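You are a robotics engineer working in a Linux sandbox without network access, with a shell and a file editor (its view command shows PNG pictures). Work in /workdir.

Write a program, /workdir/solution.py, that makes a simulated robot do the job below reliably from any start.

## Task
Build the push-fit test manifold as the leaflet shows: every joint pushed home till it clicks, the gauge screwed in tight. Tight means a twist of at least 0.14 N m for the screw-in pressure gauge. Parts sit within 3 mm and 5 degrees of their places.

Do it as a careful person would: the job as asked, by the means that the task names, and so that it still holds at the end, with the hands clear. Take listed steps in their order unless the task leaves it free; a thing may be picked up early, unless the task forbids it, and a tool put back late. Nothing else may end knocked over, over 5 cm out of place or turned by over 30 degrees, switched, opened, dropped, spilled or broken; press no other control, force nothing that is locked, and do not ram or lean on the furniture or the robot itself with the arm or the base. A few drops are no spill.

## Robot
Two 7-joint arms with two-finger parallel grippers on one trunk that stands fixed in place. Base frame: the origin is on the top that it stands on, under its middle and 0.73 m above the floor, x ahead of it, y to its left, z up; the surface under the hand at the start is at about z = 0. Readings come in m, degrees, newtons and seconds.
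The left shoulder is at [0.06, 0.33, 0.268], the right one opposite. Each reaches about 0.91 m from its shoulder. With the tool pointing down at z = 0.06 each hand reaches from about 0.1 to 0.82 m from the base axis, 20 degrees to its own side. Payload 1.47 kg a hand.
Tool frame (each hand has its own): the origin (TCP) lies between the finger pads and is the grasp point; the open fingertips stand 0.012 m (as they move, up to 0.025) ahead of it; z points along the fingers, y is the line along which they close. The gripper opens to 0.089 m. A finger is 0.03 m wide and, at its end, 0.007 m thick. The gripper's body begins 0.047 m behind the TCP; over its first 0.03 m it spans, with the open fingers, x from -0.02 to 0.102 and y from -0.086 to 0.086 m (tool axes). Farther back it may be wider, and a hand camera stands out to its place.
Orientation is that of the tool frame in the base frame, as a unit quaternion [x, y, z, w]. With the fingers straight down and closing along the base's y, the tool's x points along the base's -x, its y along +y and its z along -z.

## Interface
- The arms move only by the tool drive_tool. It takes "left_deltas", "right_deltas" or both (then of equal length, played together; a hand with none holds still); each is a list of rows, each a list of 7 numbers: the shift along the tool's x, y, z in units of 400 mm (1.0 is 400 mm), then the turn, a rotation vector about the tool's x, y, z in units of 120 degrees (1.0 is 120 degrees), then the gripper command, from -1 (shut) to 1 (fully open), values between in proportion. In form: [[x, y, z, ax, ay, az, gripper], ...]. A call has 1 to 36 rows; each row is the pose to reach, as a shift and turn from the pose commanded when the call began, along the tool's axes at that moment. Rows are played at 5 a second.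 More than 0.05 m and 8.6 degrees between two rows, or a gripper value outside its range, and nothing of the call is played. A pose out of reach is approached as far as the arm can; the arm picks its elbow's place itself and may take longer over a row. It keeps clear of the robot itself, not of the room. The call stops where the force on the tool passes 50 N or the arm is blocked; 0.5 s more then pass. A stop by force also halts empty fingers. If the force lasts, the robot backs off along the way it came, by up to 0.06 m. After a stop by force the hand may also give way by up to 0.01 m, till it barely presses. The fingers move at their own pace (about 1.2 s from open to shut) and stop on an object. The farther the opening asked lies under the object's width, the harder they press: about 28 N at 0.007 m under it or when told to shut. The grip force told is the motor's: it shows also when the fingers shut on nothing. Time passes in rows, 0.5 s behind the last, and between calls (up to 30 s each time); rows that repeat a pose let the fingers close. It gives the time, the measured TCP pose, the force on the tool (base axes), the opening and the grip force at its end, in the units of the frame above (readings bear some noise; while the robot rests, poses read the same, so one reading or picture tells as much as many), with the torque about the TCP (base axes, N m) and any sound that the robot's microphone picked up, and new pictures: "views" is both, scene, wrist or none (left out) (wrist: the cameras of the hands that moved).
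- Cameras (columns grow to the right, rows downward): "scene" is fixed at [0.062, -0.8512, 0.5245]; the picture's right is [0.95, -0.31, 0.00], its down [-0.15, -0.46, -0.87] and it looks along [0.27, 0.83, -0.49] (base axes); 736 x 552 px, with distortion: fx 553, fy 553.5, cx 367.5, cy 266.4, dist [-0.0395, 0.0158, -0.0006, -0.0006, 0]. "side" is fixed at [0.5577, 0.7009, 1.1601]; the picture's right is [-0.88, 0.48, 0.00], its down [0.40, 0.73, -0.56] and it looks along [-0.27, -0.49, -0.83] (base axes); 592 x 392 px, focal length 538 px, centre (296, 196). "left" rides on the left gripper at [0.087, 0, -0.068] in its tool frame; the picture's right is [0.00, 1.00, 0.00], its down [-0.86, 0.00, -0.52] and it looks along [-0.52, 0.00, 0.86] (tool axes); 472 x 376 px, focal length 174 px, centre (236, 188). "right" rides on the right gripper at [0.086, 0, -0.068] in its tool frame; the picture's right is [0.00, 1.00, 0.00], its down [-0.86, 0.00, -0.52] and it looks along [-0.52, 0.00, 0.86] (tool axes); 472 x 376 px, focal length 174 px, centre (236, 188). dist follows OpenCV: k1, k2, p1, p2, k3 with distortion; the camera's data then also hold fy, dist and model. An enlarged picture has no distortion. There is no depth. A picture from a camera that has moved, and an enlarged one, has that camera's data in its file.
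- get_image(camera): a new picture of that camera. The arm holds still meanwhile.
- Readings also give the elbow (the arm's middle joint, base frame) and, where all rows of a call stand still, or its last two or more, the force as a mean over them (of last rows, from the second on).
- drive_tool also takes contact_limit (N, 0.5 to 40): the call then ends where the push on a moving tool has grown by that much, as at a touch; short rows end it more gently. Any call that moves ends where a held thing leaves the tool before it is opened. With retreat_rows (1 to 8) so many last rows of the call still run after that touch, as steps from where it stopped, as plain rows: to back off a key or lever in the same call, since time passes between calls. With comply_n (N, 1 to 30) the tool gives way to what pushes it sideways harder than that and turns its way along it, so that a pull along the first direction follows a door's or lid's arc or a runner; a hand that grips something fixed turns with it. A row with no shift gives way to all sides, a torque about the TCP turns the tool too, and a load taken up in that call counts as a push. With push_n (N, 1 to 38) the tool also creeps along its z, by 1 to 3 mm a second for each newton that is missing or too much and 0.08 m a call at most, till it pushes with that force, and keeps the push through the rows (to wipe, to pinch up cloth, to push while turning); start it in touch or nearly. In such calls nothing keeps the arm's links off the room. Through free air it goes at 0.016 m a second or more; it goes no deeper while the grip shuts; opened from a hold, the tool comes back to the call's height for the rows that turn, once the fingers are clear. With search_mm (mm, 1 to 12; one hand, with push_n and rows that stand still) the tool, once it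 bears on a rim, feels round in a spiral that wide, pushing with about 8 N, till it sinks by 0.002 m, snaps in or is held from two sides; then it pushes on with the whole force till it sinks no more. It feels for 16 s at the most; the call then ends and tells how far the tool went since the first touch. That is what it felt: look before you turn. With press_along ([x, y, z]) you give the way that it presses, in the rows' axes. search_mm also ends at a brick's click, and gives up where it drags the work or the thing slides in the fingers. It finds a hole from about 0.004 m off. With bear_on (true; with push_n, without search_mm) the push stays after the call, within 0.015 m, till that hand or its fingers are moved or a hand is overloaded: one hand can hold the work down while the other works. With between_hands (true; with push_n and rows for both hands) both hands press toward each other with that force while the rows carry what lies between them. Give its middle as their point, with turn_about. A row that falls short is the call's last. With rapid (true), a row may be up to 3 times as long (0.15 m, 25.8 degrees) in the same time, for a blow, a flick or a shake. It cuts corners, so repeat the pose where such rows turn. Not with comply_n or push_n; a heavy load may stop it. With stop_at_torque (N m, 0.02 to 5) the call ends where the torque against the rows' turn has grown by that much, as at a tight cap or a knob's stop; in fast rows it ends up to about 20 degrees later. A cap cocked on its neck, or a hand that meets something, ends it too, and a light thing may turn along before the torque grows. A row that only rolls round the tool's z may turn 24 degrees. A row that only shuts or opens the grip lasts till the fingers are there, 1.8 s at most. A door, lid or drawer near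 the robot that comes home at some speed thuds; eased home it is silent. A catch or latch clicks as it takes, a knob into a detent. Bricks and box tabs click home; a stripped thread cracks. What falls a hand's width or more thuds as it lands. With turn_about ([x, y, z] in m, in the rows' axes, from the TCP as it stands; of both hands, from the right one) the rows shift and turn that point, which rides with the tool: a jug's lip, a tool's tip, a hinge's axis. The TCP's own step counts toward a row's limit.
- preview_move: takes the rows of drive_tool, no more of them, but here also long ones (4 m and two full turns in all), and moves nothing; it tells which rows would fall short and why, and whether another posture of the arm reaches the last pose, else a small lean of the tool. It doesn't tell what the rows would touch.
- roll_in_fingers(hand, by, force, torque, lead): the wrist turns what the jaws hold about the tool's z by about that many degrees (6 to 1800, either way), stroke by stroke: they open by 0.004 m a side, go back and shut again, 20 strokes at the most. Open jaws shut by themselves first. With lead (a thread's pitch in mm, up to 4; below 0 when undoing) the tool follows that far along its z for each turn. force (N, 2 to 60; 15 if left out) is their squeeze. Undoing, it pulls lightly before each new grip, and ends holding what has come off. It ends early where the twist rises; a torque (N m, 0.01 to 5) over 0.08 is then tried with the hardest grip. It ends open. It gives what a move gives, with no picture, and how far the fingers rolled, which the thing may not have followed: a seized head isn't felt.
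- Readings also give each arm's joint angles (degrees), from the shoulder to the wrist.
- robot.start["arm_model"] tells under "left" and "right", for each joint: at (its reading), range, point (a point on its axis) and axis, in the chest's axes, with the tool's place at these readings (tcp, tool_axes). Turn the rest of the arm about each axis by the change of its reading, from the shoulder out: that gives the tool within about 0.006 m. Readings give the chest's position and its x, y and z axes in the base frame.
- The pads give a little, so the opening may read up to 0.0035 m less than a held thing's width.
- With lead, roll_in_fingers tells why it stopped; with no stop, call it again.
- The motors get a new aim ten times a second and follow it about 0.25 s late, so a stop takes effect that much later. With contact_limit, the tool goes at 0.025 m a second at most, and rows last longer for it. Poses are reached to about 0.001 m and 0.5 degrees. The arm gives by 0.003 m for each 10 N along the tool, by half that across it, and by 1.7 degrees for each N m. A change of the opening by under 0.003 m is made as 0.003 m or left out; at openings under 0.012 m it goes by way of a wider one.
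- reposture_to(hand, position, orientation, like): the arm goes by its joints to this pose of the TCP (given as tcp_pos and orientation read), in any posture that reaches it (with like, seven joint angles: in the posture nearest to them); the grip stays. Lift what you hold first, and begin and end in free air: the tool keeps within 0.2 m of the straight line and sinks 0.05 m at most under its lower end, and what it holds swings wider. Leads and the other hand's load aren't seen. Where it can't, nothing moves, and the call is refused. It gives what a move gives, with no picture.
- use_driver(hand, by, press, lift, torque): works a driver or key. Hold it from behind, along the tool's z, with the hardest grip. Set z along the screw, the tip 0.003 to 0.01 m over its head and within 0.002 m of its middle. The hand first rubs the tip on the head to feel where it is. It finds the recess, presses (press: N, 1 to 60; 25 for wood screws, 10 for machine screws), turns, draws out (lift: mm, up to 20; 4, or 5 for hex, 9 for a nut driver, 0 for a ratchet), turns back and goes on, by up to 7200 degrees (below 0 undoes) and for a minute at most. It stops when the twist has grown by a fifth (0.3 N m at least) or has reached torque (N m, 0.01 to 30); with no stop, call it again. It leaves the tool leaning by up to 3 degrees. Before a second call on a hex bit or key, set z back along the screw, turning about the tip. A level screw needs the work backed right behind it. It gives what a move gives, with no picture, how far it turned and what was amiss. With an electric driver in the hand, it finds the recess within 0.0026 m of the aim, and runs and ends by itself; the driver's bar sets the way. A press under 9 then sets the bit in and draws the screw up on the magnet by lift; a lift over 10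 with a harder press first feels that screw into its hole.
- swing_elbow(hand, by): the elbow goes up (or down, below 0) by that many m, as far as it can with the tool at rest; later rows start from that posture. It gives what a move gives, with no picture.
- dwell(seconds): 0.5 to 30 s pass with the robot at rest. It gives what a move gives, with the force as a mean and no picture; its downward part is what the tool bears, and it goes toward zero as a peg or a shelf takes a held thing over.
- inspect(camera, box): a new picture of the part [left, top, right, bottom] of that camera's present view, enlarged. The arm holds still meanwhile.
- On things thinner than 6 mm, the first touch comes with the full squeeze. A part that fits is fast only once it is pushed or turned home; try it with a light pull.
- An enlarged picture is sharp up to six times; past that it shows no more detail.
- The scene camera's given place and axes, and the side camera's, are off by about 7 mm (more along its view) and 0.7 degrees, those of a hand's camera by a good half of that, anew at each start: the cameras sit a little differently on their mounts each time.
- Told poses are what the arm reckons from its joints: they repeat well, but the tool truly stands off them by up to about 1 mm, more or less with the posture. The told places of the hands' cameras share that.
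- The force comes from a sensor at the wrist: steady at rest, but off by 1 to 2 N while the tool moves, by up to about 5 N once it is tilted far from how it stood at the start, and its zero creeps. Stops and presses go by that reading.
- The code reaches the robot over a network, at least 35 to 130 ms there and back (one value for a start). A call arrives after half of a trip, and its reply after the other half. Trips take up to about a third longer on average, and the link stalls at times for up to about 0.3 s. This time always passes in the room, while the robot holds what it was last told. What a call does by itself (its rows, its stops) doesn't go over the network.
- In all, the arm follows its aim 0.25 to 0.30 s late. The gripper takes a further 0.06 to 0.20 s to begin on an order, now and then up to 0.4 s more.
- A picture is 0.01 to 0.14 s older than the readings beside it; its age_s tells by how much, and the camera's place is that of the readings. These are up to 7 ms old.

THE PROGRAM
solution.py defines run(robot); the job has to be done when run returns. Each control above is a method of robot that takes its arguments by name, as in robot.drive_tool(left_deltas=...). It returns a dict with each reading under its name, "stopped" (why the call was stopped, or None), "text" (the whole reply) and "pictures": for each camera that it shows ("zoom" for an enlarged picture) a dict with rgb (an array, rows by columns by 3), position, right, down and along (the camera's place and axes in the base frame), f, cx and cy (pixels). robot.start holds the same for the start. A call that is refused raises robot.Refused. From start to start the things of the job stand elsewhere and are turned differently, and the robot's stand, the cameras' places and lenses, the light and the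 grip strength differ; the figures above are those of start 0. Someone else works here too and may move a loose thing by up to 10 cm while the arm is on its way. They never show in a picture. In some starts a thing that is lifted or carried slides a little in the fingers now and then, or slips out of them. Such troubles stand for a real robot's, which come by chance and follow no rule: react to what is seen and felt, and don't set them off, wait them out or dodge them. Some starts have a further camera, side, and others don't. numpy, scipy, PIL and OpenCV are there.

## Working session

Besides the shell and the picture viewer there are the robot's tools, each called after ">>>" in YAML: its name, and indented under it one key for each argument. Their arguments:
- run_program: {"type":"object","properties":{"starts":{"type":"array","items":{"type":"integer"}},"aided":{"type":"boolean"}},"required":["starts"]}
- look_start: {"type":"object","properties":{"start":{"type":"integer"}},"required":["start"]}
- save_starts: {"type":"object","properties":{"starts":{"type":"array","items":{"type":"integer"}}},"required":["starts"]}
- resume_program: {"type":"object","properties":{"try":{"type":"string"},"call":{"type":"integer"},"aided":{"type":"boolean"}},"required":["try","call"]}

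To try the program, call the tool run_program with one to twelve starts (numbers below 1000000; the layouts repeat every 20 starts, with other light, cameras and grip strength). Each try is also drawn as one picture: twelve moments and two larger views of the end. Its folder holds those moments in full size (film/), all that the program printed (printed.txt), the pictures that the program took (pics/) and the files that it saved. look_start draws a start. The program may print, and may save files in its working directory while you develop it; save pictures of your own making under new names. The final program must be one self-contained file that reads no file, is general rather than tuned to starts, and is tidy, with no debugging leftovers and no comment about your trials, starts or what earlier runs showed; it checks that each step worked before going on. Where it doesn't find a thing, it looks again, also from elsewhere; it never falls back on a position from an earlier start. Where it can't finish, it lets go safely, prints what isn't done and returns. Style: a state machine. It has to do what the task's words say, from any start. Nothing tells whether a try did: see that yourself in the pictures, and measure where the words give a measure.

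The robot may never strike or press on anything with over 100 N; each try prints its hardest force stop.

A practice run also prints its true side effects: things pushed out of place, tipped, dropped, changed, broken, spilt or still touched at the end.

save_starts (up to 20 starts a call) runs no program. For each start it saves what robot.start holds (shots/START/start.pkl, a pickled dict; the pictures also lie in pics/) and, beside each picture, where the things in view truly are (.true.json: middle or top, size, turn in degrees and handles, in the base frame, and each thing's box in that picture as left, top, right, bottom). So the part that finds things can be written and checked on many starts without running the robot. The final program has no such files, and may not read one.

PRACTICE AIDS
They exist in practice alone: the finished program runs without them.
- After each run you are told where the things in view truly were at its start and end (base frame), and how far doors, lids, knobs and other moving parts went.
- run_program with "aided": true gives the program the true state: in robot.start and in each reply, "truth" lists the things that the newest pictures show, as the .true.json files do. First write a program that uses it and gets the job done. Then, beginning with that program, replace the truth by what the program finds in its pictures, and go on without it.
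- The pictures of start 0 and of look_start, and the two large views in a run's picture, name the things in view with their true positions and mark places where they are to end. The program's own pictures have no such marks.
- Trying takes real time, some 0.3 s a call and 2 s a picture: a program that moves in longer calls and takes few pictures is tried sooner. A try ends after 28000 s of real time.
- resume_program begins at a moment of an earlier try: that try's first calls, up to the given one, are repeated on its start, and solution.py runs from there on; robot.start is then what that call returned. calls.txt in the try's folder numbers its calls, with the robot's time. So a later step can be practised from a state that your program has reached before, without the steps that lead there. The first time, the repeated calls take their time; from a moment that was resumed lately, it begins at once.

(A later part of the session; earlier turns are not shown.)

```bash
cd /workdir && cat src/30_arm.py src/40_vision.py
```

```text
# ---------------------------------------------------------------------------
# The arms: kinematics (batched over postures, in radians) and keeping clear
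# ---------------------------------------------------------------------------

FULL_OPENING = 0.0888
CAMERA_IN_TOOL = frame((0.0865, 0, -0.067), np.transpose([(0, 1, 0), (-0.856, 0, -0.517), (-0.517, 0, 0.856)]))
MAST = [cylinder(52, 0, 70), box((-125, 72), (-35, 35), (0, 110)), box((-250, 20), (-25, 25), (0, 1200))]


def fingertip(opening):
    """How far the fingertips stand ahead of the TCP: the fingers swing on 55 mm links."""
    return np.sqrt(0.055 ** 2 - (opening / 2 - 0.0089) ** 2) - 0.030


def gripper_spheres(opening):
    """Rows of (x, y, z, radius) in the tool frame; all but the pads bear a safety margin."""
    half, tip = opening / 2 / MM, fingertip(opening) / MM
    joint = np.array([half + 11, tip - 43])
    knuckle = np.array([60 + 0.45 * half, -42 - 0.5 * half])
    finger = [(x, half + 3.5, tip - back, 3.5) for x in (-11.5, -4, 4, 11.5) for back in (3.5, 11, 22, 33)]
    finger += [(x, half + 6.5, tip - back, 6.5) for x in (-3, 3) for back in (16.5, 27, 38)]
    finger += [(0, *(joint + share * (knuckle - joint)), 11) for share in (0, 0.33, 0.66, 0.9)]
    finger += [(0, 30, -65, 26), (0, 26, -100, 33), (0, 15, -140, 44)]
    rest = [(0, 0, -65, 26), (0, 0, -180, 52), (-43, 0, -103, 29), (93.5, 0, -82, 27), (70, 0, -103, 13),
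            (52, 0, -117, 13)]
    return np.vstack([finger, np.multiply(finger, (1, -1, 1, 1)), rest]) * MM


def load_spheres(part, in_tool):
    """Spheres that cover a held part."""
    radius = 0.025 if len(part.solids) > 1 else part.radius
    heights = np.linspace(0.5 * part.radius, part.length - 0.5 * part.radius, 2 + int(part.length / 0.015))
    return np.c_[carry(in_tool, np.outer(heights, UP)), np.full(len(heights), radius)]


def place_spheres(poses, spheres):
    return spheres[:, :3] @ np.swapaxes(poses[..., :3, :3], -1, -2) + poses[..., None, :3, 3]


def gap(solids, centres, radii, reach=0.05):
    """Least distance from each set of spheres (last axis) to the solids, up to reach."""
    flat = centres.reshape(-1, 3)
    sizes = np.broadcast_to(radii, centres.shape[:-1]).ravel()
    least = np.full(len(flat), reach)
    for solid in solids:
        half = solid.half[[0, 0, 2]] if solid.round else solid.half
        top = solid.pose[2, 3] + np.abs(solid.pose[2, :3]) @ half
        near = np.flatnonzero(flat[:, 2] - sizes < top + reach)
        local = np.abs((flat[near] - solid.pose[:3, 3]) @ solid.pose[:3, :3])
        if solid.round:
            local[:, 0] = np.hypot(local[:, 0], local[:, 1])
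        beyond = local - solid.half
        distance = np.linalg.norm(np.maximum(beyond, 0), axis=1) + np.minimum(beyond.max(1), 0)
        least[near] = np.minimum(least[near], distance - sizes[near])
    return least.reshape(centres.shape[:-1]).min(-1)


class Arm:
    def __init__(self, start, side):
        model = start['arm_model'][side]
        chest = frame(start['chest position'], np.transpose(start['chest axes']))
        self.model_posture = np.radians(model['at'])
        self.low, self.high = np.radians(model['range']).T
        self.points = carry(chest, model['point'])
        self.axes = unit(np.array(model['axis']) @ chest[:3, :3].T)
        self.cross = np.cross(np.eye(3), self.axes[:, None])
        self.tool = chest @ frame(model['tcp'], Rotation.from_matrix(np.transpose(model['tool_axes'])).as_matrix())
        self.shoulder, upper, elbow, wrist = self.points[[1, 2, 3, 5]]
        forearm = wrist + self.axes[4] * ((elbow - wrist) @ self.axes[4])
        self.link_spheres = (
            [(2, self.shoulder + share * (upper - self.shoulder), 0.07) for share in (0.35, 0.55, 0.75)]
            + [(2, elbow, 0.095)]
            + [(3, forearm + share * (wrist - forearm), 0.062) for share in (0.15, 0.35, 0.55, 0.72, 0.87)]
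            + [(4, wrist, 0.082)]
            + [(6, carry(self.tool, [0, 0, -back]), 0.056) for back in (0.22, 0.265)])
        foot = shift(*self.shoulder[:2])
        self.column = [cylinder(64, 0, 12, foot), cylinder(52, 0, 200, foot), cylinder(95, 190, 330, foot),
                       box((-100, 0), (-35, 35), (0, 70), foot)]

    def links(self, postures):
        """How each link stands displaced from the model's posture: (..., 7, 4, 4)."""
        angles = (postures - self.model_posture)[..., None, None]
        rotations = np.eye(3) + np.sin(angles) * self.cross + (1 - np.cos(angles)) * (self.cross @ self.cross)
        links = np.zeros(postures.shape + (4, 4))
        links[..., :3, :3] = rotations
        links[..., :3, 3] = self.points - (rotations @ self.points[..., None])[..., 0]
        links[..., 3, 3] = 1
        for joint in range(1, 7):
            links[..., joint, :, :] = links[..., joint - 1, :, :] @ links[..., joint, :, :]
        return links

    def tcp(self, postures):
        return self.links(postures)[..., 6, :, :] @ self.tool

    def spheres(self, postures):
        links = self.links(postures)
        centres = [links[..., link, :3, :3] @ centre + links[..., link, :3, 3] for link, centre, _ in self.link_spheres]
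        return np.stack(centres, -2), np.array([radius for _, _, radius in self.link_spheres])

    def solve(self, goals, postures, rounds=8, free=np.ones(7)):
        """Least joint motion toward the goals, as the robot itself follows rows. Also: which arrived."""
        for _ in range(rounds):
            links = self.links(postures)
            tcp = links[:, 6] @ self.tool
            axes = (links[..., :3, :3] @ self.axes[..., None])[..., 0]
            points = (links[..., :3, :3] @ self.points[..., None])[..., 0] + links[..., :3, 3]
            jacobian = np.concatenate([np.cross(axes, tcp[:, None, :3, 3] - points), 0.3 * axes], -1) * free[:, None]
            twist = Rotation.from_matrix(goals[..., :3, :3] @ np.swapaxes(tcp[:, :3, :3], 1, 2)).as_rotvec()
            error = np.c_[goals[..., :3, 3] - tcp[:, :3, 3], 0.3 * twist]
            normal = np.swapaxes(jacobian, 1, 2) @ jacobian + 1e-4 * np.eye(6)
            step = (jacobian @ np.linalg.solve(normal, error[..., None]))[..., 0]
            postures = postures + step / np.maximum(1, np.abs(step).max(1, keepdims=True) / 0.6)
        return postures, np.linalg.norm(error, axis=1) < 0.001

    def postures_for(self, goals):
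        """Different postures that reach each goal, with the goal's index for each."""
        variants = np.radians([(0, -10, swivel, 120, roll, bend, 0) for swivel in (0, -50, 50)
                               for roll, bend in ((0, 70), (110, 70), (-110, 70), (0, -50))])
        index = np.repeat(np.arange(len(goals)), len(variants))
        seeds = np.tile(variants, (len(goals), 1))
        wrists = (goals @ [0, 0, -0.25, 1])[index, :3] - self.shoulder
        seeds[:, 0] = np.arctan2(wrists[:, 1], wrists[:, 0]) * np.sign(self.axes[0, 2]) - seeds[:, 2]
        apart = np.swapaxes(self.tcp(seeds), 1, 2)[:, :3, :3] @ goals[index, :3, :3]
        handedness = np.sign(self.axes[6] @ self.tool[:3, 2])
        seeds[:, 6] = handedness * np.arctan2(apart[:, 1, 0] - apart[:, 0, 1], apart[:, 0, 0] + apart[:, 1, 1])
        postures, arrived = self.solve(goals[index], seeds, 18, np.array([1, 1, 0, 1, 1, 1, 1.0]))
        postures = np.radians(wrapped(np.degrees(postures)))
        keep = np.flatnonzero(arrived & self.comfortable(postures))
        _, first = np.unique(np.c_[index[keep], np.round(postures[keep] / 0.1)], axis=0, return_index=True)
        return postures[keep[first]], index[keep[first]]

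    def comfortable(self, postures):
        """Away from the joints' stops, from a stretched elbow and from a straight or folded wrist."""
        degrees = np.degrees(postures)
        inside = ((postures > self.low + 0.12) & (postures < self.high - 0.12)).all(-1)
        return (inside & (np.abs(degrees[..., 0]) < 140) & (degrees[..., 3] > 25) & (degrees[..., 3] < 165)
                & (np.abs(degrees[..., 5]) > 18) & (degrees[..., 5] < 145))

    def strain(self, postures):
        """How awkward a posture is: 0 for an easy one, about 1 for a poor one."""
        degrees = np.degrees(postures)
        to_stop = np.degrees(np.minimum(postures - self.low, self.high - postures)).min(-1)
        return (np.abs(degrees[..., 2]) / 300 + 0.3 * (degrees[..., 5] < 0) + np.maximum(0, 25 - to_stop) / 40
                + np.maximum(0, 40 - np.abs(degrees[..., 5])) / 40 + np.maximum(0, degrees[..., 5] - 115) / 50
                + np.maximum(0, degrees[..., 3] - 145) / 40 + np.maximum(0, 50 - degrees[..., 3]) / 40)

    def clearance(self, postures, solids, hand_spheres):
        """Least gap of the arm and its hand to the solids and to the arm's own column and upper arm."""
        centres, radii = self.spheres(postures)
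        hand, sizes = place_spheres(self.tcp(postures), hand_spheres), hand_spheres[:, 3]
        bulky = sizes > 0.02
        own = np.linalg.norm(hand[..., bulky, None, :] - centres[..., None, :7, :], axis=-1)
        return np.minimum.reduce([gap(solids, centres, radii), gap(solids + self.column, hand, sizes),
                                  gap(self.column, centres[..., 6:, :], radii[6:]),
                                  (own - sizes[bulky, None] - radii[:7]).min((-1, -2)) + 0.02])

    def glides(self, start, end, solids, hand_spheres, margin):
        """Whether the straight way in the joints is clear, and tame enough for reposture_to."""
        way = np.linspace(start, end, 3 + int(np.abs(end - start).max() / 0.045))
        places = self.tcp(way)[:, :3, 3]
        chord = places[-1] - places[0]
        share = np.clip((places - places[0]) @ chord / max(chord @ chord, 1e-9), 0, 1)
        if np.linalg.norm(places - places[0] - np.outer(share, chord), axis=1).max() > 0.17:
            return False
        if places[:, 2].min() < places[[0, -1], 2].min() - 0.04:
            return False
        clearance = self.clearance(way, solids, hand_spheres)
        from_start = np.linalg.norm(places - places[0], axis=1)
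        from_end = np.linalg.norm(places - places[-1], axis=1)
        needed = np.minimum(margin, np.minimum(clearance[0] + 0.15 * from_start, clearance[-1] + 0.15 * from_end))
        return bool((clearance >= needed - 0.001).all())

    def route(self, start, end, solids, hand_spheres, random, direct=True, margin=0.025):
        """Postures to pass on a clear way from start to end (the last is end), or None."""
        if direct and self.glides(start, end, solids, hand_spheres, margin):
            return [end]
        for spread in (0.25, 0.6):
            ends = np.array([start, end] * 3)
            raised = self.tcp(ends)
            raised[:, 2, 3] += np.repeat([0.06, 0.13, 0.22], 2)
            between = start + random.random((70, 7)) ** 0.5 * (end - start) * random.random((70, 1)) * 1.3
            nodes = np.vstack([self.solve(raised, ends)[0], between + random.normal(0, spread, between.shape)])
            nodes = nodes[self.comfortable(nodes) & (self.clearance(nodes, solids, hand_spheres) > margin)]
            nodes = np.vstack([start, end, nodes])
            cost = np.abs(nodes[:, None] - nodes).max(-1) + 0.3 * np.linalg.norm(nodes[:, None] - nodes, axis=-1) + 1
            cost[0, 1] = cost[1, 0] = np.inf
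            passed = set()
            for _ in range(150):
                lengths, before = dijkstra(cost, indices=0, return_predecessors=True)
                if np.isinf(lengths[1]):
                    break
                path = [1]
                while path[0] != 0:
                    path.insert(0, before[path[0]])
                for leg in zip(path, path[1:]):
                    if leg not in passed and not self.glides(*nodes[list(leg)], solids, hand_spheres, margin):
                        cost[leg] = cost[leg[::-1]] = np.inf
                        break
                    passed.add(leg)
                else:
                    return list(nodes[path[1:]])
        return None


# ---------------------------------------------------------------------------
# Seeing: colours, painting the shapes into a picture, matching and fitting
# ---------------------------------------------------------------------------

# Per colour: mean and spread of (log red/green, log blue/green, log brightness) after white balance.
COLOURS = {
    'table':  ((-0.15, 0.16, 4.55), (0.05, 0.05, 0.45)),
    'white':  ((0.00, 0.00, 5.00), (0.04, 0.04, 0.40)),
    'grey':   ((-0.02, 0.04, 4.35), (0.04, 0.04, 0.30)),
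    'black':  ((0.00, 0.00, 3.55), (0.08, 0.08, 0.35)),
    'wood':   ((0.27, -0.36, 4.60), (0.05, 0.08, 0.30)),
    'copper': ((0.42, -0.25, 4.50), (0.13, 0.10, 0.50)),
    'brass':  ((0.17, -0.50, 4.40), (0.07, 0.18, 0.50)),
    'red':    ((0.85, 0.00, 4.20), (0.22, 0.10, 0.40)),
    'green':  ((-0.50, -0.30, 4.30), (0.20, 0.12, 0.40)),
    'blue':   ((-0.33, 0.45, 4.30), (0.12, 0.14, 0.40)),
    'yellow': ((0.15, -1.00, 4.60), (0.08, 0.30, 0.40))}
NAMES = list(COLOURS) + ['chrome', 'hidden']
AKIN = {'white': {'grey': 0.6}, 'grey': {'white': 0.4, 'black': 0.5, 'table': 0.2}, 'black': {'grey': 0.3},
        'table': {'black': 0.7, 'grey': 0.7}, 'wood': {'brass': 0.5, 'copper': 0.2},
        'copper': {'wood': 0.3, 'red': 0.3}, 'brass': {'yellow': 0.7, 'wood': 0.3}, 'yellow': {'brass': 0.5},
        'chrome': {'white': 0.8, 'grey': 0.8, 'black': 0.8, 'table': 0.4, 'wood': 0.4}}


def tones(rgb):
    """(log red/green, log blue/green, log brightness) of each pixel."""
    red, green, blue = cv2.split(np.log(np.asarray(rgb, np.float32) + 8))
    return cv2.merge([red - green, blue - green, (red + green + blue) / 3])


@dataclass
class Lens:
    """What has been learned about one camera."""
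    correction: np.ndarray = field(default_factory=lambda: np.eye(4))
    white: np.ndarray = field(default_factory=lambda: np.zeros(3, np.float32))
    table: np.ndarray = field(default_factory=lambda: np.array(COLOURS['table'][0]))

    def balance(self, rgb):
        """Takes white from the pale things in a wide picture and the table from its commonest colour."""
        seen = tones(cv2.blur(rgb, (3, 3)))
        rows, columns = seen.shape[:2]
        housing = np.median(seen[-30:-4, columns // 2 - 45:columns // 2 + 45], axis=(0, 1))
        bench = seen[:int(0.62 * rows), columns // 6:-columns // 6].reshape(-1, 3)
        table = np.median(bench, 0)
        for radius in (0.15, 0.08, 0.08):
            table = np.median(bench[np.linalg.norm(bench[:, :2] - table[:2], axis=1) < radius], 0)
        pale = bench[(np.linalg.norm(bench[:, :2] - housing[:2], axis=1) < 0.12) & (bench[:, 2] > table[2] + 0.35)]
        self.white[:2] = (np.median(pale, 0) if len(pale) > 200 else housing)[:2]
        self.table[:2] = (table - self.white)[:2]


class View:
    """A picture with its camera. Pixel coordinates count from the first pixel's middle."""

    def __init__(self, tone, told, lens, focal, centre, scenery=(), swivel=np.eye(4)):
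        self.tone, self.told, self.lens, self.swivel = tone, told, lens, swivel
< truncated lines 263-292 >
...rn pose[:3, 3] + ray * (height - pose[2, 3]) / min(ray[2], -0.05)

    def grain(self, point):
        """Metres per pixel at the point."""
        return carry(inverse(self.pose), point)[2] / self.focal

    def facing(self, point, half, grain):
        """The part of this view round a point, as a camera turned toward it would show it."""
        toward = carry(inverse(self.told @ self.lens.correction), point)
        right = unit(np.cross((0, 1, 0), toward))
        swivel = frame(axes=np.transpose([right, np.cross(unit(toward), right), unit(toward)]))
        focal, middle = np.linalg.norm(toward) / grain, int(half / grain)
        inner = np.array([[self.focal, 0, self.centre[0]], [0, self.focal, self.centre[1]], [0, 0, 1]])
        outer = np.array([[focal, 0, middle], [0, focal, middle], [0, 0, 1]])
        warp = inner @ (inverse(self.swivel) @ swivel)[:3, :3] @ np.linalg.inv(outer)
        blur = max(1, int(round(grain / self.grain(point))))
        tone = cv2.warpPerspective(cv2.blur(self.tone, (blur | 1, blur | 1)), warp, (2 * middle + 1,) * 2,
                                   flags=cv2.INTER_LINEAR | cv2.WARP_INVERSE_MAP, borderValue=(0, 0, -9))
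        return View(tone, self.told, self.lens, focal, (middle, middle), self.scenery, swivel)

    def valid(self):
        return self.tone[..., 2] > 1.5

    def shares(self):
        """For each of NAMES, how well each pixel passes for that colour, from 0 to 1."""
        if self._shares is None:
            smooth = cv2.GaussianBlur(self.tone, (0, 0), 0.7)
            odds = {}
            for name, (mean, spread) in COLOURS.items():
                apart = (smooth - np.float32(self.lens.table if name == 'table' else mean)) / np.float32(spread)
                odds[name] = (1 + (apart * apart).sum(-1) / 6) ** -4.5 / float(np.prod(spread)) ** 0.7
            total = sum(odds.values()) + 0.02
            self._shares = np.array([
                (odds.get(name, 0) + sum(share * odds[other] for other, share in AKIN.get(name, {}).items())) / total
                for name in NAMES], np.float32)
        return self._shares


def paint(view, bodies):
    """Paints the bodies from far to near. Gives each pixel's index into the strokes (-1: none), and the
    strokes as (body, piece, the outline's corners in the body's frame, the same in pixels)."""
    camera, strokes = inverse(view.pose), []
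    for body in bodies:
        to_camera = camera @ body.pose
        for piece in body.pieces:
            corners, local = piece.corners, carry(to_camera, piece.corners)
            ahead = local[:, 2] > 0.01
            if not ahead.any():
                continue
            distance = np.linalg.norm(local.mean(0))
            if not ahead.all():
                front, back = local[ahead, None], local[None, ~ahead]
                cuts = front + (back - front) * (front[..., 2:] - 0.01) / (front[..., 2:] - back[..., 2:])
                local = np.vstack([local[ahead], cuts.reshape(-1, 3)])
                corners = carry(inverse(to_camera), local)
            pixels = view.centre + view.focal * local[:, :2] / local[:, 2:]
            if (pixels.max(0) < 0).any() or (pixels.min(0) > view.size).any():
                continue
            hull = cv2.convexHull(pixels.astype(np.float32), returnPoints=False)[:, 0]
            strokes.append(((body.front, piece.layer, -distance), (body, piece, corners[hull], pixels[hull])))
    strokes = [stroke for _, stroke in sorted(strokes, key=lambda entry: entry[0])]
    canvas = np.full(view.tone.shape[:2], -1, np.int16)
    for index, (_, _, _, pixels) in enumerate(strokes):
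        cv2.fillConvexPoly(canvas, np.round(np.clip(pixels, -3e4, 3e4) * 8).astype(np.int32), index, shift=3)
    return canvas, strokes


def colour_numbers(strokes):
    """Each stroke's place in NAMES; the last entry stands for the bare table."""
    return np.array([NAMES.index(piece.colour) for _, piece, _, _ in strokes] + [0])


def unexplained(view, known, slack):
    """How far each pixel differs from what the known bodies, give or take the slack in pixels, would show.
    Also: which pixels can be seen at all."""
    canvas, strokes = paint(view, list(known) + view.scenery)
    expected, shares = colour_numbers(strokes)[canvas], view.shares()
    disc = cv2.getStructuringElement(cv2.MORPH_ELLIPSE, (2 * max(1, int(round(slack))) + 1,) * 2)
    explained = np.zeros(canvas.shape, np.float32)
    for number in np.unique(expected):
        nearby = cv2.dilate((expected == number).astype(np.uint8), disc)
        explained += nearby * (1 if NAMES[number] == 'hidden' else shares[number])
    covered = np.array([body.front > 0 for body, _, _, _ in strokes] + [False])[canvas]
    visible = view.valid() & ~covered & (expected != NAMES.index('hidden'))
    return np.clip(1 - explained, 0, 1) * visible, visible


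def blobs(view, colour, known, least_area, height):
    """Places at the given height where a patch of the colour shows that the known bodies do not explain."""
    middle = view.at_height(view.size / 2, height)
    strange, _ = unexplained(view, known, 0.003 / view.grain(middle))
    mask = (strange * view.shares()[NAMES.index(colour)] > 0.4).astype(np.uint8)
    mask = cv2.morphologyEx(mask, cv2.MORPH_OPEN, np.ones((3, 3), np.uint8))
    _, _, stats, centres = cv2.connectedComponentsWithStats(mask)
    found = []
    for area, centre in zip(stats[1:, cv2.CC_STAT_AREA], centres[1:]):
        place = view.at_height(centre, height)
        if area * view.grain(place) ** 2 > least_area:
            found.append((area * view.grain(place) ** 2, place))
    return [place for _, place in sorted(found, key=lambda entry: -entry[0])]


def match(view, body, guesses, known, window, grain):
    """Slides each guessed pose of the body over the view by up to the window.
    Gives (score, pose) for each guess, best first; a score of 1 is a perfect likeness."""
    corners = np.vstack([piece.corners for piece in body.pieces if piece.colour != 'hidden'])
    local_middle = (corners.min(0) + corners.max(0)) / 2
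    middles = np.array([carry(guess, local_middle) for guess in guesses])
    half = np.linalg.norm(corners - local_middle, axis=1).max() + np.ptp(middles, axis=0).max() + 5 * grain
    wide = view.facing(middles.mean(0), half + window, grain)
    steps = int(window / grain)
    inner = wide.tone[steps:wide.size[1] - steps, steps:wide.size[0] - steps]
    narrow = View(inner, wide.told, wide.lens, wide.focal, wide.centre - steps, swivel=wide.swivel)
    strange, visible = unexplained(wide, known, max(1.0, 0.002 / grain))
    shares = wide.shares()
    own = sorted({NAMES.index(piece.colour) for piece in body.pieces} - {NAMES.index('hidden')})
    gains = {number: (shares[number] * (1.2 + 0.8 * strange) - 1) * visible for number in own}
    overflow = -np.minimum(1, sum(shares[number] for number in own if NAMES[number] not in ('black', 'chrome'))) * strange
    results = []
    for guess, middle in zip(guesses, middles):
        canvas, strokes = paint(narrow, [Body(body.name, body.pieces, [], pose=guess)])
        painted = np.where(canvas >= 0, colour_numbers(strokes)[canvas], -1)
        shown = ((painted >= 0) & (painted != NAMES.index('hidden'))).astype(np.uint8)
        rim = cv2.dilate(shown, np.ones((9, 9), np.uint8)) * (1 - cv2.dilate((canvas >= 0).astype(np.uint8), None))
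        total, weights = 1.5 * likeness(overflow, rim), 0
        scores = 0
        for number in own:
            area = painted == number
            if area.any():
                weights += np.sqrt(area.sum())
                scores = scores + np.sqrt(area.sum()) * likeness(gains[number], area)
        total = total + scores / max(weights, 1)
        row, column = np.unravel_index(total.argmax(), total.shape)
        moved = wide.at_height(wide.project(middle) + (column - steps, row - steps), middle[2]) - middle
        results.append((float(total.max()), shift(*moved) @ guess))
    return sorted(results, key=lambda result: -result[0])


def likeness(gain, area):
    """The mean gain under the area, for each way of laying the area on it."""
    return cv2.matchTemplate(np.float32(gain), np.float32(area), cv2.TM_CCORR) / max(area.sum(), 1)


class Outline:
    """Points on a body's visible edges in one view, and the edges that the picture has across each."""

    def __init__(self, view, body, others, reach):
        self.view, self.body = view, body
        canvas, strokes = paint(view, [body] + [other for other in others if other is not body] + view.scenery)
        numbers = colour_numbers(strokes)
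        points, normals, owners = [np.zeros((0, 3))], [np.zeros((0, 2))], [np.zeros(0, int)]
        for index, (owner, piece, corners, pixels) in enumerate(strokes):
            if owner is not body or piece.colour == 'hidden' or len(pixels) < 3:
                continue
            sides = np.roll(pixels, -1, 0) - pixels
            lengths = np.linalg.norm(sides, axis=1)
            ends = np.cumsum(lengths)
            along = np.arange(1.0, ends[-1], max(3.0, ends[-1] / 250))
            side = np.searchsorted(ends, along)
            share = (1 - (ends[side] - along) / lengths[side])[:, None]
            points.append(corners[side] + share * (np.roll(corners, -1, 0) - corners)[side])
            normals.append(unit(sides[side]) @ [[0, -1], [1, 0]])
            owners.append(np.full(len(side), index))
        points, normals, owners = np.vstack(points), np.vstack(normals), np.concatenate(owners)
        pixels = view.project(carry(body.pose, points))
        inside = ((pixels > 4) & (pixels < view.size - 5)).all(1)
        points, normals, owners, pixels = points[inside], normals[inside], owners[inside], pixels[inside]
        within, beyond = (canvas[tuple(np.round(pixels + offset * normals).astype(int).T[::-1])] for offset in (-1.3, 2.2))
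        same_body = np.array([owner is body for owner, _, _, _ in strokes] + [False])[beyond]
        keep = (within == owners) & (beyond < owners) & ~(same_body & (numbers[beyond] == numbers[owners]))
        keep &= view.valid()[tuple(np.round(pixels).astype(int).T[::-1])]
        self.points, self.normals, self.pixels = points[keep], normals[keep], pixels[keep]
        self.grain = view.grain(carry(body.pose, self.points).mean(0)) if keep.any() else 1.0
        self.offsets, self.evidence = self.edges(numbers[owners[keep]], int(reach / self.grain) + 4)

    def edges(self, colours, reach):
        """Along each normal: where the picture changes, and how much that looks like the end of the colour."""
        steps = np.arange(-reach - 3, reach + 4, dtype=np.float32)
        if not len(colours):
            return np.zeros((0, 1)), np.zeros((0, 1))
        lines = self.pixels[:, None] + steps[:, None] * self.normals[:, None]
        across = self.normals[:, None] @ [[0, 1], [-1, 0]]

        def sample(image, rows=slice(None)):
            return sum(cv2.remap(image, np.float32(lines[rows] + side * across[rows]), None, cv2.INTER_LINEAR,
                                 borderMode=cv2.BORDER_REPLICATE) for side in (-1.2, 0, 1.2)) / 3

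        tone = sample(self.view.tone)
        level = np.exp(tone[..., 2:] - 4.6)
        values = np.concatenate([1.5 * tone[..., :2] * level, level], -1)
        change = np.linalg.norm(values[:, 2:] - values[:, :-2], axis=-1) / 2
        before, here, after = change[:, 1:-3], change[:, 2:-2], change[:, 3:-1]
        peak = (here > before) & (here >= after) & (tone[:, 3:-3, 2] > 1.5)
        offsets = steps[3:-3] + np.where(peak, 0.5 * (after - before) / np.maximum(2 * here - before - after, 1e-6), 0)
        share = np.zeros(tone.shape[:2])
        for number in np.unique(colours):
            share[colours == number] = sample(self.view.shares()[number], colours == number)
        ending = share[:, 1:-5] * (1 - share[:, 5:-1])
        return offsets, peak * here ** 2 / (here ** 2 + 0.03 ** 2) * (0.2 + 0.8 * ending)

    def travel(self):
        """How far each point has gone along its normal, in pixels, since the outline was taken."""
        return ((self.view.project(carry(self.body.pose, self.points)) - self.pixels) * self.normals).sum(1)

    def pull(self, width):
        """For each point the way to the edges within about the width, in metres, and how sure that is."""
        apart = (self.offsets - self.travel()[:, None]) * self.grain
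        weights = self.evidence * np.exp(-0.5 * (apart / max(width, 0.7 * self.grain)) ** 2)
        total = weights.sum(1)
        return (weights * apart).sum(1) / np.maximum(total, 1e-9), total / (total + 0.12)


class Unknown:
    """A pose to be fitted: it may shift (mm) and turn (degrees) by about the given amounts in the anchor's axes."""

    def __init__(self, owner, attribute, shifts, turns, anchor=np.eye(4)):
        self.owner, self.attribute, self.anchor = owner, attribute, anchor
        self.base = inverse(anchor) @ getattr(owner, attribute)
        self.spread = np.r_[np.broadcast_to(shifts, 3) * MM, np.radians(np.broadcast_to(turns, 3))]

    def put(self, amounts):
        setattr(self.owner, self.attribute, self.anchor @ nudge(amounts * self.spread) @ self.base)


def fit(pairs, unknowns, others, widths):
    """Moves the unknowns till the bodies' edges lie on those in the views; pairs are (view, body).
    The widths (mm) narrow the search step by step. Gives each pair's share of edge points that found an edge."""
    amounts = np.zeros((len(unknowns), 6))

    def put(values):
        for unknown, row in zip(unknowns, values):
            unknown.put(row)

    for width in np.multiply(widths, MM):
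        outlines = [Outline(view, body, others, 2.5 * width) for view, body in pairs]

        def travel():
            return np.concatenate([outline.travel() * outline.grain for outline in outlines])

        slopes, here = [], travel()
        for probe in np.eye(amounts.size).reshape(-1, *amounts.shape):
            put(amounts + 0.01 * probe)
            slopes.append((travel() - here) / 0.01)
        put(amounts)
        slopes = np.transpose(slopes)
        # Neighbouring edge points err alike, so each outline counts as a few dozen measurements.
        trust = np.concatenate([np.full(len(outline.points), 30 / max(len(outline.points), 60)
                                        / max(0.25 * width, 0.6 * outline.grain, 0.12 * MM) ** 2)
                                for outline in outlines])
        for _ in range(6):
            ways, sure = (np.concatenate(parts) for parts in zip(*(outline.pull(width) for outline in outlines)))
            weighted = slopes.T * (sure * trust)
            step = np.linalg.solve(weighted @ slopes + np.eye(amounts.size), weighted @ ways - amounts.ravel())
            amounts = amounts + step.reshape(amounts.shape)
            put(amounts)
    return [float(outline.pull(0.35 * MM)[1].sum() / max(len(outline.points), 20)) for outline in outlines]
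```

```bash
cd /workdir && sed -n 50,95p src/40_vision.py; cat src/50_bench.py src/60_hand.py
```

```text
        self.white[:2] = (np.median(pale, 0) if len(pale) > 200 else housing)[:2]
        self.table[:2] = (table - self.white)[:2]


class View:
    """A picture with its camera. Pixel coordinates count from the first pixel's middle."""

    def __init__(self, tone, told, lens, focal, centre, scenery=(), swivel=np.eye(4)):
        self.tone, self.told, self.lens, self.swivel = tone, told, lens, swivel
        self.focal, self.centre, self.scenery = focal, np.asarray(centre, float), list(scenery)
        self._shares = None

    @classmethod
    def of(cls, picture, lens, scenery=()):
        told = frame(picture['position'], np.transpose([picture[axis] for axis in ('right', 'down', 'along')]))
        return cls(tones(picture['rgb']) - lens.white, told, lens, picture['f'],
                   (picture['cx'] - 0.5, picture['cy'] - 0.5), scenery)

    @property
    def pose(self):
        return self.told @ self.lens.correction @ self.swivel

    @property
    def size(self):
        return np.array(self.tone.shape[1::-1])

    def project(self, points):
        local = carry(inverse(self.pose), points)
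        return self.centre + self.focal * local[..., :2] / np.maximum(local[..., 2:], 1e-3)

    def shows(self, point, border=0):
        pixel = self.project(point)
        return bool(((pixel >= border) & (pixel < self.size - border)).all())

    def at_height(self, pixel, height):
        """Where the pixel's ray meets the level plane."""
        pose = self.pose
        ray = pose[:3, :3] @ np.r_[(pixel - self.centre) / self.focal, 1]
        return pose[:3, 3] + ray * (height - pose[2, 3]) / min(ray[2], -0.05)

    def grain(self, point):
        """Metres per pixel at the point."""
        return carry(inverse(self.pose), point)[2] / self.focal

    def facing(self, point, half, grain):
        """The part of this view round a point, as a camera turned toward it would show it."""


# ---------------------------------------------------------------------------
# The bench: where everything is believed to be, and finding it in pictures
# ---------------------------------------------------------------------------

RACK_HOLES = ((-40, -30), (-40, 30), (40, -30), (40, 30))
RACK_FLOOR = 5 * MM
SEARCH_ORDER = ('red pipe', 'green pipe', 'blue pipe', 'gauge', 'shut-off valve', 'relief valve', 'yellow pipe',
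                'gauge fitting', 'stop end')
LIKELY = 0.2        # the least match score that counts as a sighting


def is_pipe(part):
    return part.name.endswith('pipe')


def cue_colour(part):
    return part.name.split()[0] if is_pipe(part) else 'white'


class Bench:
    def __init__(self):
        self.parts, self.fixtures = make_parts(), make_fixtures()
        self.extent = np.array([[-0.1, -0.6], [0.65, 0.6]])     # the table's corners, till it has been seen
        self.surveyed = False

    def known(self, *without):
        bodies = list(self.fixtures.values()) + list(self.parts.values())
        return [body for body in bodies if body.pose is not None and body not in without]

    def solids(self, *without):
        (_, right), (back, left) = self.extent / MM
        wide, tall = (-2000, 2000), (-100, 2000)
        room = [box(wide, wide, (-100, 0)), box((back, 2000), wide, tall), box((-2000, -330), wide, tall),
                box(wide, (left + 50, 2000), tall), box(wide, (-2000, right - 50), tall)]
        if not self.surveyed:
            room = [box(wide, wide, (-100, 140)), box((380, 2000), (-450, 450), (0, 265)), box((650, 2000), wide, tall)]
        return room + MAST + [solid for body in self.known(*without) for solid in body.placed_solids()]

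    def on_table(self, place, border=0.0):
        return bool(((place[:2] > self.extent[0] + border) & (place[:2] < self.extent[1] - border)).all())

    def over(self, name, place, border=0.0):
        """Whether the place lies over the fixture's base, widened by the border."""
        fixture = self.fixtures[name]
        if fixture.pose is None:
            return False
        base = fixture.placed_solids()[0]
        return bool((np.abs(carry(inverse(base.pose), place))[:2] < base.half[:2] + border).all())

    def floor(self, place):
        """The height of what a thing at this place rests on."""
        for name in ('board', 'rack', 'manifold'):
            if self.over(name, place):
                base = self.fixtures[name].solids[0]
                return base.pose[2, 3] + base.half[2]
        return 0.0

    def find_table(self, views):
        places = []
        for view in views:
            coarse = (view.shares()[0][::6, ::6] > 0.8).astype(np.uint8)
            coarse &= view.tone[::6, ::6, 1] - view.tone[::6, ::6, 0] > 0.6 * (view.lens.table[1] - view.lens.table[0])
            _, labels, stats, _ = cv2.connectedComponentsWithStats(cv2.erode(coarse, np.ones((3, 3), np.uint8)))
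            large = 1 + np.flatnonzero(stats[1:, cv2.CC_STAT_AREA] > 0.03 * coarse.sum())
            places += [view.at_height(6.0 * pixel[::-1], 0)[:2] for pixel in np.argwhere(np.isin(labels, large))[::5]]
        self.extent = np.percentile(places, (0.05, 99.95), axis=0) + [[-0.015], [0.015]]

    def find_fixture(self, name, views):
        """Searches the views for the fixture and fits it. Says whether it was found."""
        body, sightings = self.fixtures[name], []
        known = self.known(body)
        for view in views:
            if name == 'leaflet':
                places = [(x, y, 0) for x in (0.38, 0.5, 0.62) for y in (-0.24, -0.12, 0, 0.12, 0.24)]
                headings, window, grain = range(-24, 25, 6), 0.07, 0.005
            else:
                cue, area, height = ('red', 6e-5, 0.05) if name == 'manifold' else ('wood', 3e-3, 0.01)
                places = [place for place in blobs(view, cue, known, area, height) if self.on_table(place)][:5]
                headings, window, grain = range(0, 180 if name == 'rack' else 360, 5), 0.045, 0.004
            for x, y, _ in places:
                guesses = [shift(x, y) @ turn('z', heading) for heading in headings]
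                sightings.append(match(view, body, guesses, known, window, grain)[0] + (view,))
        if not sightings:
            return False
        score, pose, view = max(sightings, key=lambda sighting: sighting[0])
        guesses = [pose @ turn('z', half + heading) for heading in range(-4, 5)
                   for half in ((0, 180) if name == 'board' else (0,))]
        score, pose = match(view, body, guesses, known, 0.015, 0.002)[0]
        if score < LIKELY:
            return False
        body.pose = pose
        fit([(view, body)], [Unknown(body, 'pose', (8, 8, 0), (0, 0, 3), pose)], known, (5, 2.5, 1.2))
        return True

    def stances(self, part, place, fallen):
        """The ways the part may rest with its middle at the place; one that has fallen may rest any way."""
        floor, back = self.floor(place), shift(z=-part.length / 2)
        levered = part.name == 'shut-off valve'
        standing = shift(place[0], place[1], floor + part.length / 2)
        lying = shift(place[0], place[1], floor + part.radius)
        stands = part.name in ('gauge', 'stop end')
        poses = []
        if stands or fallen:
            poses += [standing @ turn('z', heading) @ turn('x', flip) @ back for flip in ((0, 180) if fallen else (0,))
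                      for heading in (range(0, 360, 20) if levered else (0,))]
        if fallen or not stands:
            poses += [lying @ turn('z', heading) @ turn('y', 90) @ turn('z', roll) @ back
                      for heading in range(0, 180 if part.name == 'yellow pipe' else 360, 10)
                      for roll in ((-90, 90, 180) if levered and fallen else (-90, 90) if levered else (0,))]
        return poses

    def staged_stances(self, part, place):
        """The ways to set the part down on purpose."""
        poses = [shift(place[0], place[1])] if part.name in ('gauge', 'stop end', 'gauge fitting') else []
        return poses + [shift(place[0], place[1], part.radius) @ turn('z', heading) @ turn('y', 90)
                        @ shift(z=-part.length / 2) for heading in range(0, 360, 30)]

    def sightings(self, part, view, fallen, near=None, within=np.inf):
        """(score, pose, view) for each place in the view that may show the part."""
        known, rack, found = self.known(part), self.fixtures['rack'], []
        if is_pipe(part) and rack.pose is not None:
            for hole in RACK_HOLES:
                pose = shift(*carry(rack.pose @ spot(*hole), [0, 0, RACK_FLOOR]))
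                if view.shows(pose[:3, 3]) and (near is None or np.linalg.norm((pose[:3, 3] - near)[:2]) < within):
                    found.append(match(view, part, [pose], known, 0.005, 0.0007)[0] + (view,))
            if not fallen and part.name != 'yellow pipe':
                return found
        places = blobs(view, cue_colour(part), known, 4e-5 if is_pipe(part) else 1.5e-4, 0.02)
        places = [place for place in places if self.on_table(place)
                  and (near is None or np.linalg.norm((place - near)[:2]) < within)]
        for place in places[:8]:
            window = 0.012 + (0.02 if part.length < 0.08 else 0.04)
            found.append(match(view, part, self.stances(part, place, fallen), known, window, 0.0012)[0] + (view,))
        return found

    def find_part(self, part, views, fallen=False, **where):
        """Searches the views for the loose part and fits it. Says whether it was found."""
        found = [sighting for view in views for sighting in self.sightings(part, view, fallen, **where)]
        score, pose, view = max(found, key=lambda sighting: sighting[0], default=(-1, None, None))
        if score < LIKELY:
            return False
        part.pose = pose
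        self.settle(part, view)
        return True

    def settle(self, part, view):
        """Fits a resting part to the view. Gives the share of its outline that the picture bears out."""
        middle, axis = part.middle(), part.pose[:3, 2]
        uneven = any(self.over(name, middle, part.length / 2) for name in ('board', 'rack', 'manifold'))
        if abs(axis[2]) > 0.7:
            unknown = Unknown(part, 'pose', (4, 4, 0.3), (0.7, 0.7, 15), shift(*middle))
        else:
            unknown = Unknown(part, 'pose', (4, 4, 3 if uneven else 0.8), (20, 6 if uneven else 4, 8),
                              shift(*middle) @ turn('z', bearing(axis)))
        return fit([(view, part)], [unknown], self.known(), (2, 1, 0.5, 0.3))[0]


# ---------------------------------------------------------------------------
# The hands: commands, readings and pictures
# ---------------------------------------------------------------------------

class Link:
    """Passes calls to the robot and keeps the newest readings."""

    def __init__(self, robot):
        self.robot, self.reading, self.clicks = robot, dict(robot.start), 0

    def call(self, control, **arguments):
        try:
            reply = getattr(self.robot, control)(**arguments)
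        except self.robot.Refused as refusal:
            raise Setback(f'{control} was refused: {refusal}') from refusal
        self.reading.update(reply)
        heard = [line for line in reply['text'].splitlines() if line.startswith('heard')]
        self.clicks += any('snap' in line or 'click' in line for line in heard)
        return reply


def as_hidden(solid):
    """A solid as a piece of no known colour."""
    x, y, z = solid.half / MM + 4
    if solid.round:
        return lathe('hidden', (-z, x), (z, x), sides=14, at=solid.pose)
    return block('hidden', (-x, x), (-y, y), (-z, z), at=solid.pose)


def gripper_bodies(pose, opening):
    """The fingers and the housing as the hand's own camera sees them."""
    half, tip = opening / 2 / MM, fingertip(opening) / MM
    fingers = []
    for side in (-1, 1):
        fingers += [block('black', (-15, 15), side * np.array([half, half + 7]), (tip - 39, tip)),
                    block('black', (-9, 9), side * np.array([half + 1, half + 14]), (tip - 50, tip - 9)),
                    block('hidden', (-16, 16), side * np.array([half + 2, 90]), (-70, tip - 35))]
    housing = [block('hidden', (-25, 25), (-54, 54), (-64, -42))]
    return [Body('fingers', fingers, [], pose=pose, front=1), Body('housing', housing, [], pose=pose, front=3)]


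class Hand:
    def __init__(self, link, side):
        self.link, self.side, self.other = link, side, None
        self.arm, self.lens = Arm(link.reading, side), Lens()
        picture = link.reading['pictures'][side]
        self.focal, self.centre = picture['f'], np.array([picture['cx'], picture['cy']])
        self.picture_size = np.array(picture['rgb'].shape[1::-1])
        self.aim = self.pose                # the pose last commanded
        self.opening = FULL_OPENING         # the opening last commanded
        self.rest = None                    # the posture in which it waits, out of the other's way
        self.load = self.in_tool = None     # the held part and its pose in the tool frame

    def read(self, name):
        return np.array(self.link.reading[f'{self.side}_{name}'])

    @property
    def pose(self):
        return frame(self.read('tcp_pos'), Rotation.from_quat(self.read('orientation')).as_matrix())

    @property
    def posture(self):
        return np.radians(self.read('joint angles'))

    @property
    def width(self):
        return float(self.read('width'))

    def is_near(self, pose):
        return (np.linalg.norm((self.pose - pose)[:3, 3]) < 0.03
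                and np.linalg.norm(rotation_vector(inverse(self.pose) @ pose)) < 22)

    def spheres(self):
        gripper = gripper_spheres(self.width)
        return gripper if self.load is None else np.vstack([gripper, load_spheres(self.load, self.in_tool)])

    def solids(self, posture=None):
        """This arm as an obstacle for the other."""
        posture = self.posture if posture is None else posture
        centres, radii = self.arm.spheres(posture)
        bulky = gripper_spheres(self.width)
        bulky = np.vstack([bulky[bulky[:, 3] > 0.02], [(0, 0, -0.02, 0.045), (0, 0.05, -0.035, 0.04), (0, -0.05, -0.035, 0.04)]])
        centres, radii = np.vstack([centres, place_spheres(self.arm.tcp(posture), bulky)]), np.r_[radii, bulky[:, 3]]
        return self.arm.column + [cylinder(0.9 * radius, -0.8 * radius, 0.8 * radius, shift(*centre))
                                  for centre, radius in zip(centres, radii / MM)]

    def update(self):
        if self.load is not None:
            self.load.pose = self.pose @ self.in_tool

    def play(self, poses, **options):
        """Plays the poses as rows. Says whether they were played to the end."""
        back, grip = inverse(self.aim), float(np.clip(2 * self.opening / FULL_OPENING - 1, -1, 1))
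        rows = [[*((back @ pose)[:3, 3] / 0.4).tolist(), *(rotation_vector(back @ pose) / 120).tolist(), grip]
                for pose in poses]
        reply = self.link.call('drive_tool', **{f'{self.side}_deltas': rows}, **options)
        whole = not reply['stopped'] and 'out of reach' not in reply['text']
        self.aim = poses[-1] if whole and 'push_n' not in options else self.pose
        self.update()
        return whole

    def move(self, goal, stride=0.04, rest=0, **options):
        """Goes straight to the goal, by the stride each row, and rests there for so many rows."""
        start = self.aim
        way, twist = goal[:3, 3] - start[:3, 3], np.radians(rotation_vector(inverse(start) @ goal))
        count = max(1, int(np.ceil(max(np.linalg.norm(way) / stride, np.degrees(np.linalg.norm(twist)) / 8))))
        poses = [shift(*way * share) @ start @ nudge(np.r_[0, 0, 0, twist * share])
                 for share in np.r_[np.arange(1, count + 1) / count, np.ones(rest)]]
        batch = max(1, min(36, int(170 / max(np.degrees(np.linalg.norm(twist)) / count, 1))))
        return all(self.play(poses[first:first + batch], **options) for first in range(0, len(poses), batch))

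    def reposture(self, posture, pose):
        reply = self.link.call('reposture_to', hand=self.side, position=pose[:3, 3].tolist(),
                               orientation=Rotation.from_matrix(pose[:3, :3]).as_quat().tolist(),
                               like=np.degrees(posture).tolist())
        self.aim = self.pose if reply['stopped'] else pose
        self.update()
        if reply['stopped']:
            raise Setback(f'the {self.side} arm was stopped on its way: {reply["stopped"]}')

    def set_opening(self, opening):
        if abs(opening - self.opening) > 0.001:
            self.opening = opening
            self.play([self.aim])

    def take(self, part, in_tool):
        self.load, self.in_tool, part.front = part, in_tool, 2
        self.update()

    def forget_load(self):
        if self.load is not None:
            self.load.front = 0
        self.load = self.in_tool = None

    def scenery(self):
        robot = Body('robot', [as_hidden(solid) for solid in MAST + self.arm.column + self.other.solids()], [],
                     pose=np.eye(4))
        return [robot] + gripper_bodies(self.pose, self.width)

    def zoom(self, box):
        return self.link.call('inspect', camera=self.side, box=[int(edge) for edge in box])['pictures']['zoom']

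    def look(self, points, border):
        """An enlarged picture that takes in the points and a border (m) round them."""
        local = carry(inverse(self.pose @ CAMERA_IN_TOOL @ self.lens.correction), np.atleast_2d(points))
        depths = np.maximum(local[:, 2:], 0.02)
        pixels, spare = self.centre + self.focal * local[:, :2] / depths, self.focal * border / depths
        low, high = (pixels - spare).min(0), (pixels + spare).max(0)
        size = self.picture_size * np.clip(((high - low) / self.picture_size).max(), 1 / 6, 1)
        corner = np.clip((low + high - size) / 2, 0, self.picture_size - size)
        return View.of(self.zoom(np.r_[corner, corner + size]), self.lens, self.scenery())

    def overview(self, scale=3):
        """The whole picture, with its upper middle pieced together from enlarged ones."""
        picture = self.link.call('get_image', camera=self.side)['pictures'][self.side]
        self.lens.balance(picture['rgb'])
        whole = cv2.resize(picture['rgb'], None, fx=scale, fy=scale, interpolation=cv2.INTER_CUBIC).astype(np.float32)
        tile = self.picture_size // scale
        for column, row in itertools.product((-1, 0), (0, 1)):
            corner = np.array([self.picture_size[0] // 2 + column * tile[0], row * tile[1]])
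            sharp = self.zoom(np.r_[corner, corner + tile])
            ratio = scale * picture['f'] / sharp['f']
            offset = (scale * np.array([picture['cx'], picture['cy']]) - 0.5
                      - ratio * (np.array([sharp['cx'], sharp['cy']]) - 0.5))
            patch = cv2.warpAffine(sharp['rgb'].astype(np.float32), np.c_[ratio * np.eye(2), offset], whole.shape[1::-1],
                                   borderMode=cv2.BORDER_REPLICATE)
            area = np.s_[scale * corner[1]:scale * (corner[1] + tile[1]), scale * corner[0]:scale * (corner[0] + tile[0])]
            whole[area] = patch[area] * np.median(whole[area] / np.maximum(patch[area], 1))
        enlarged = {key: scale * picture[key] for key in ('f', 'cx', 'cy')}
        return View.of({**picture, **enlarged, 'rgb': whole}, self.lens, self.scenery())
```

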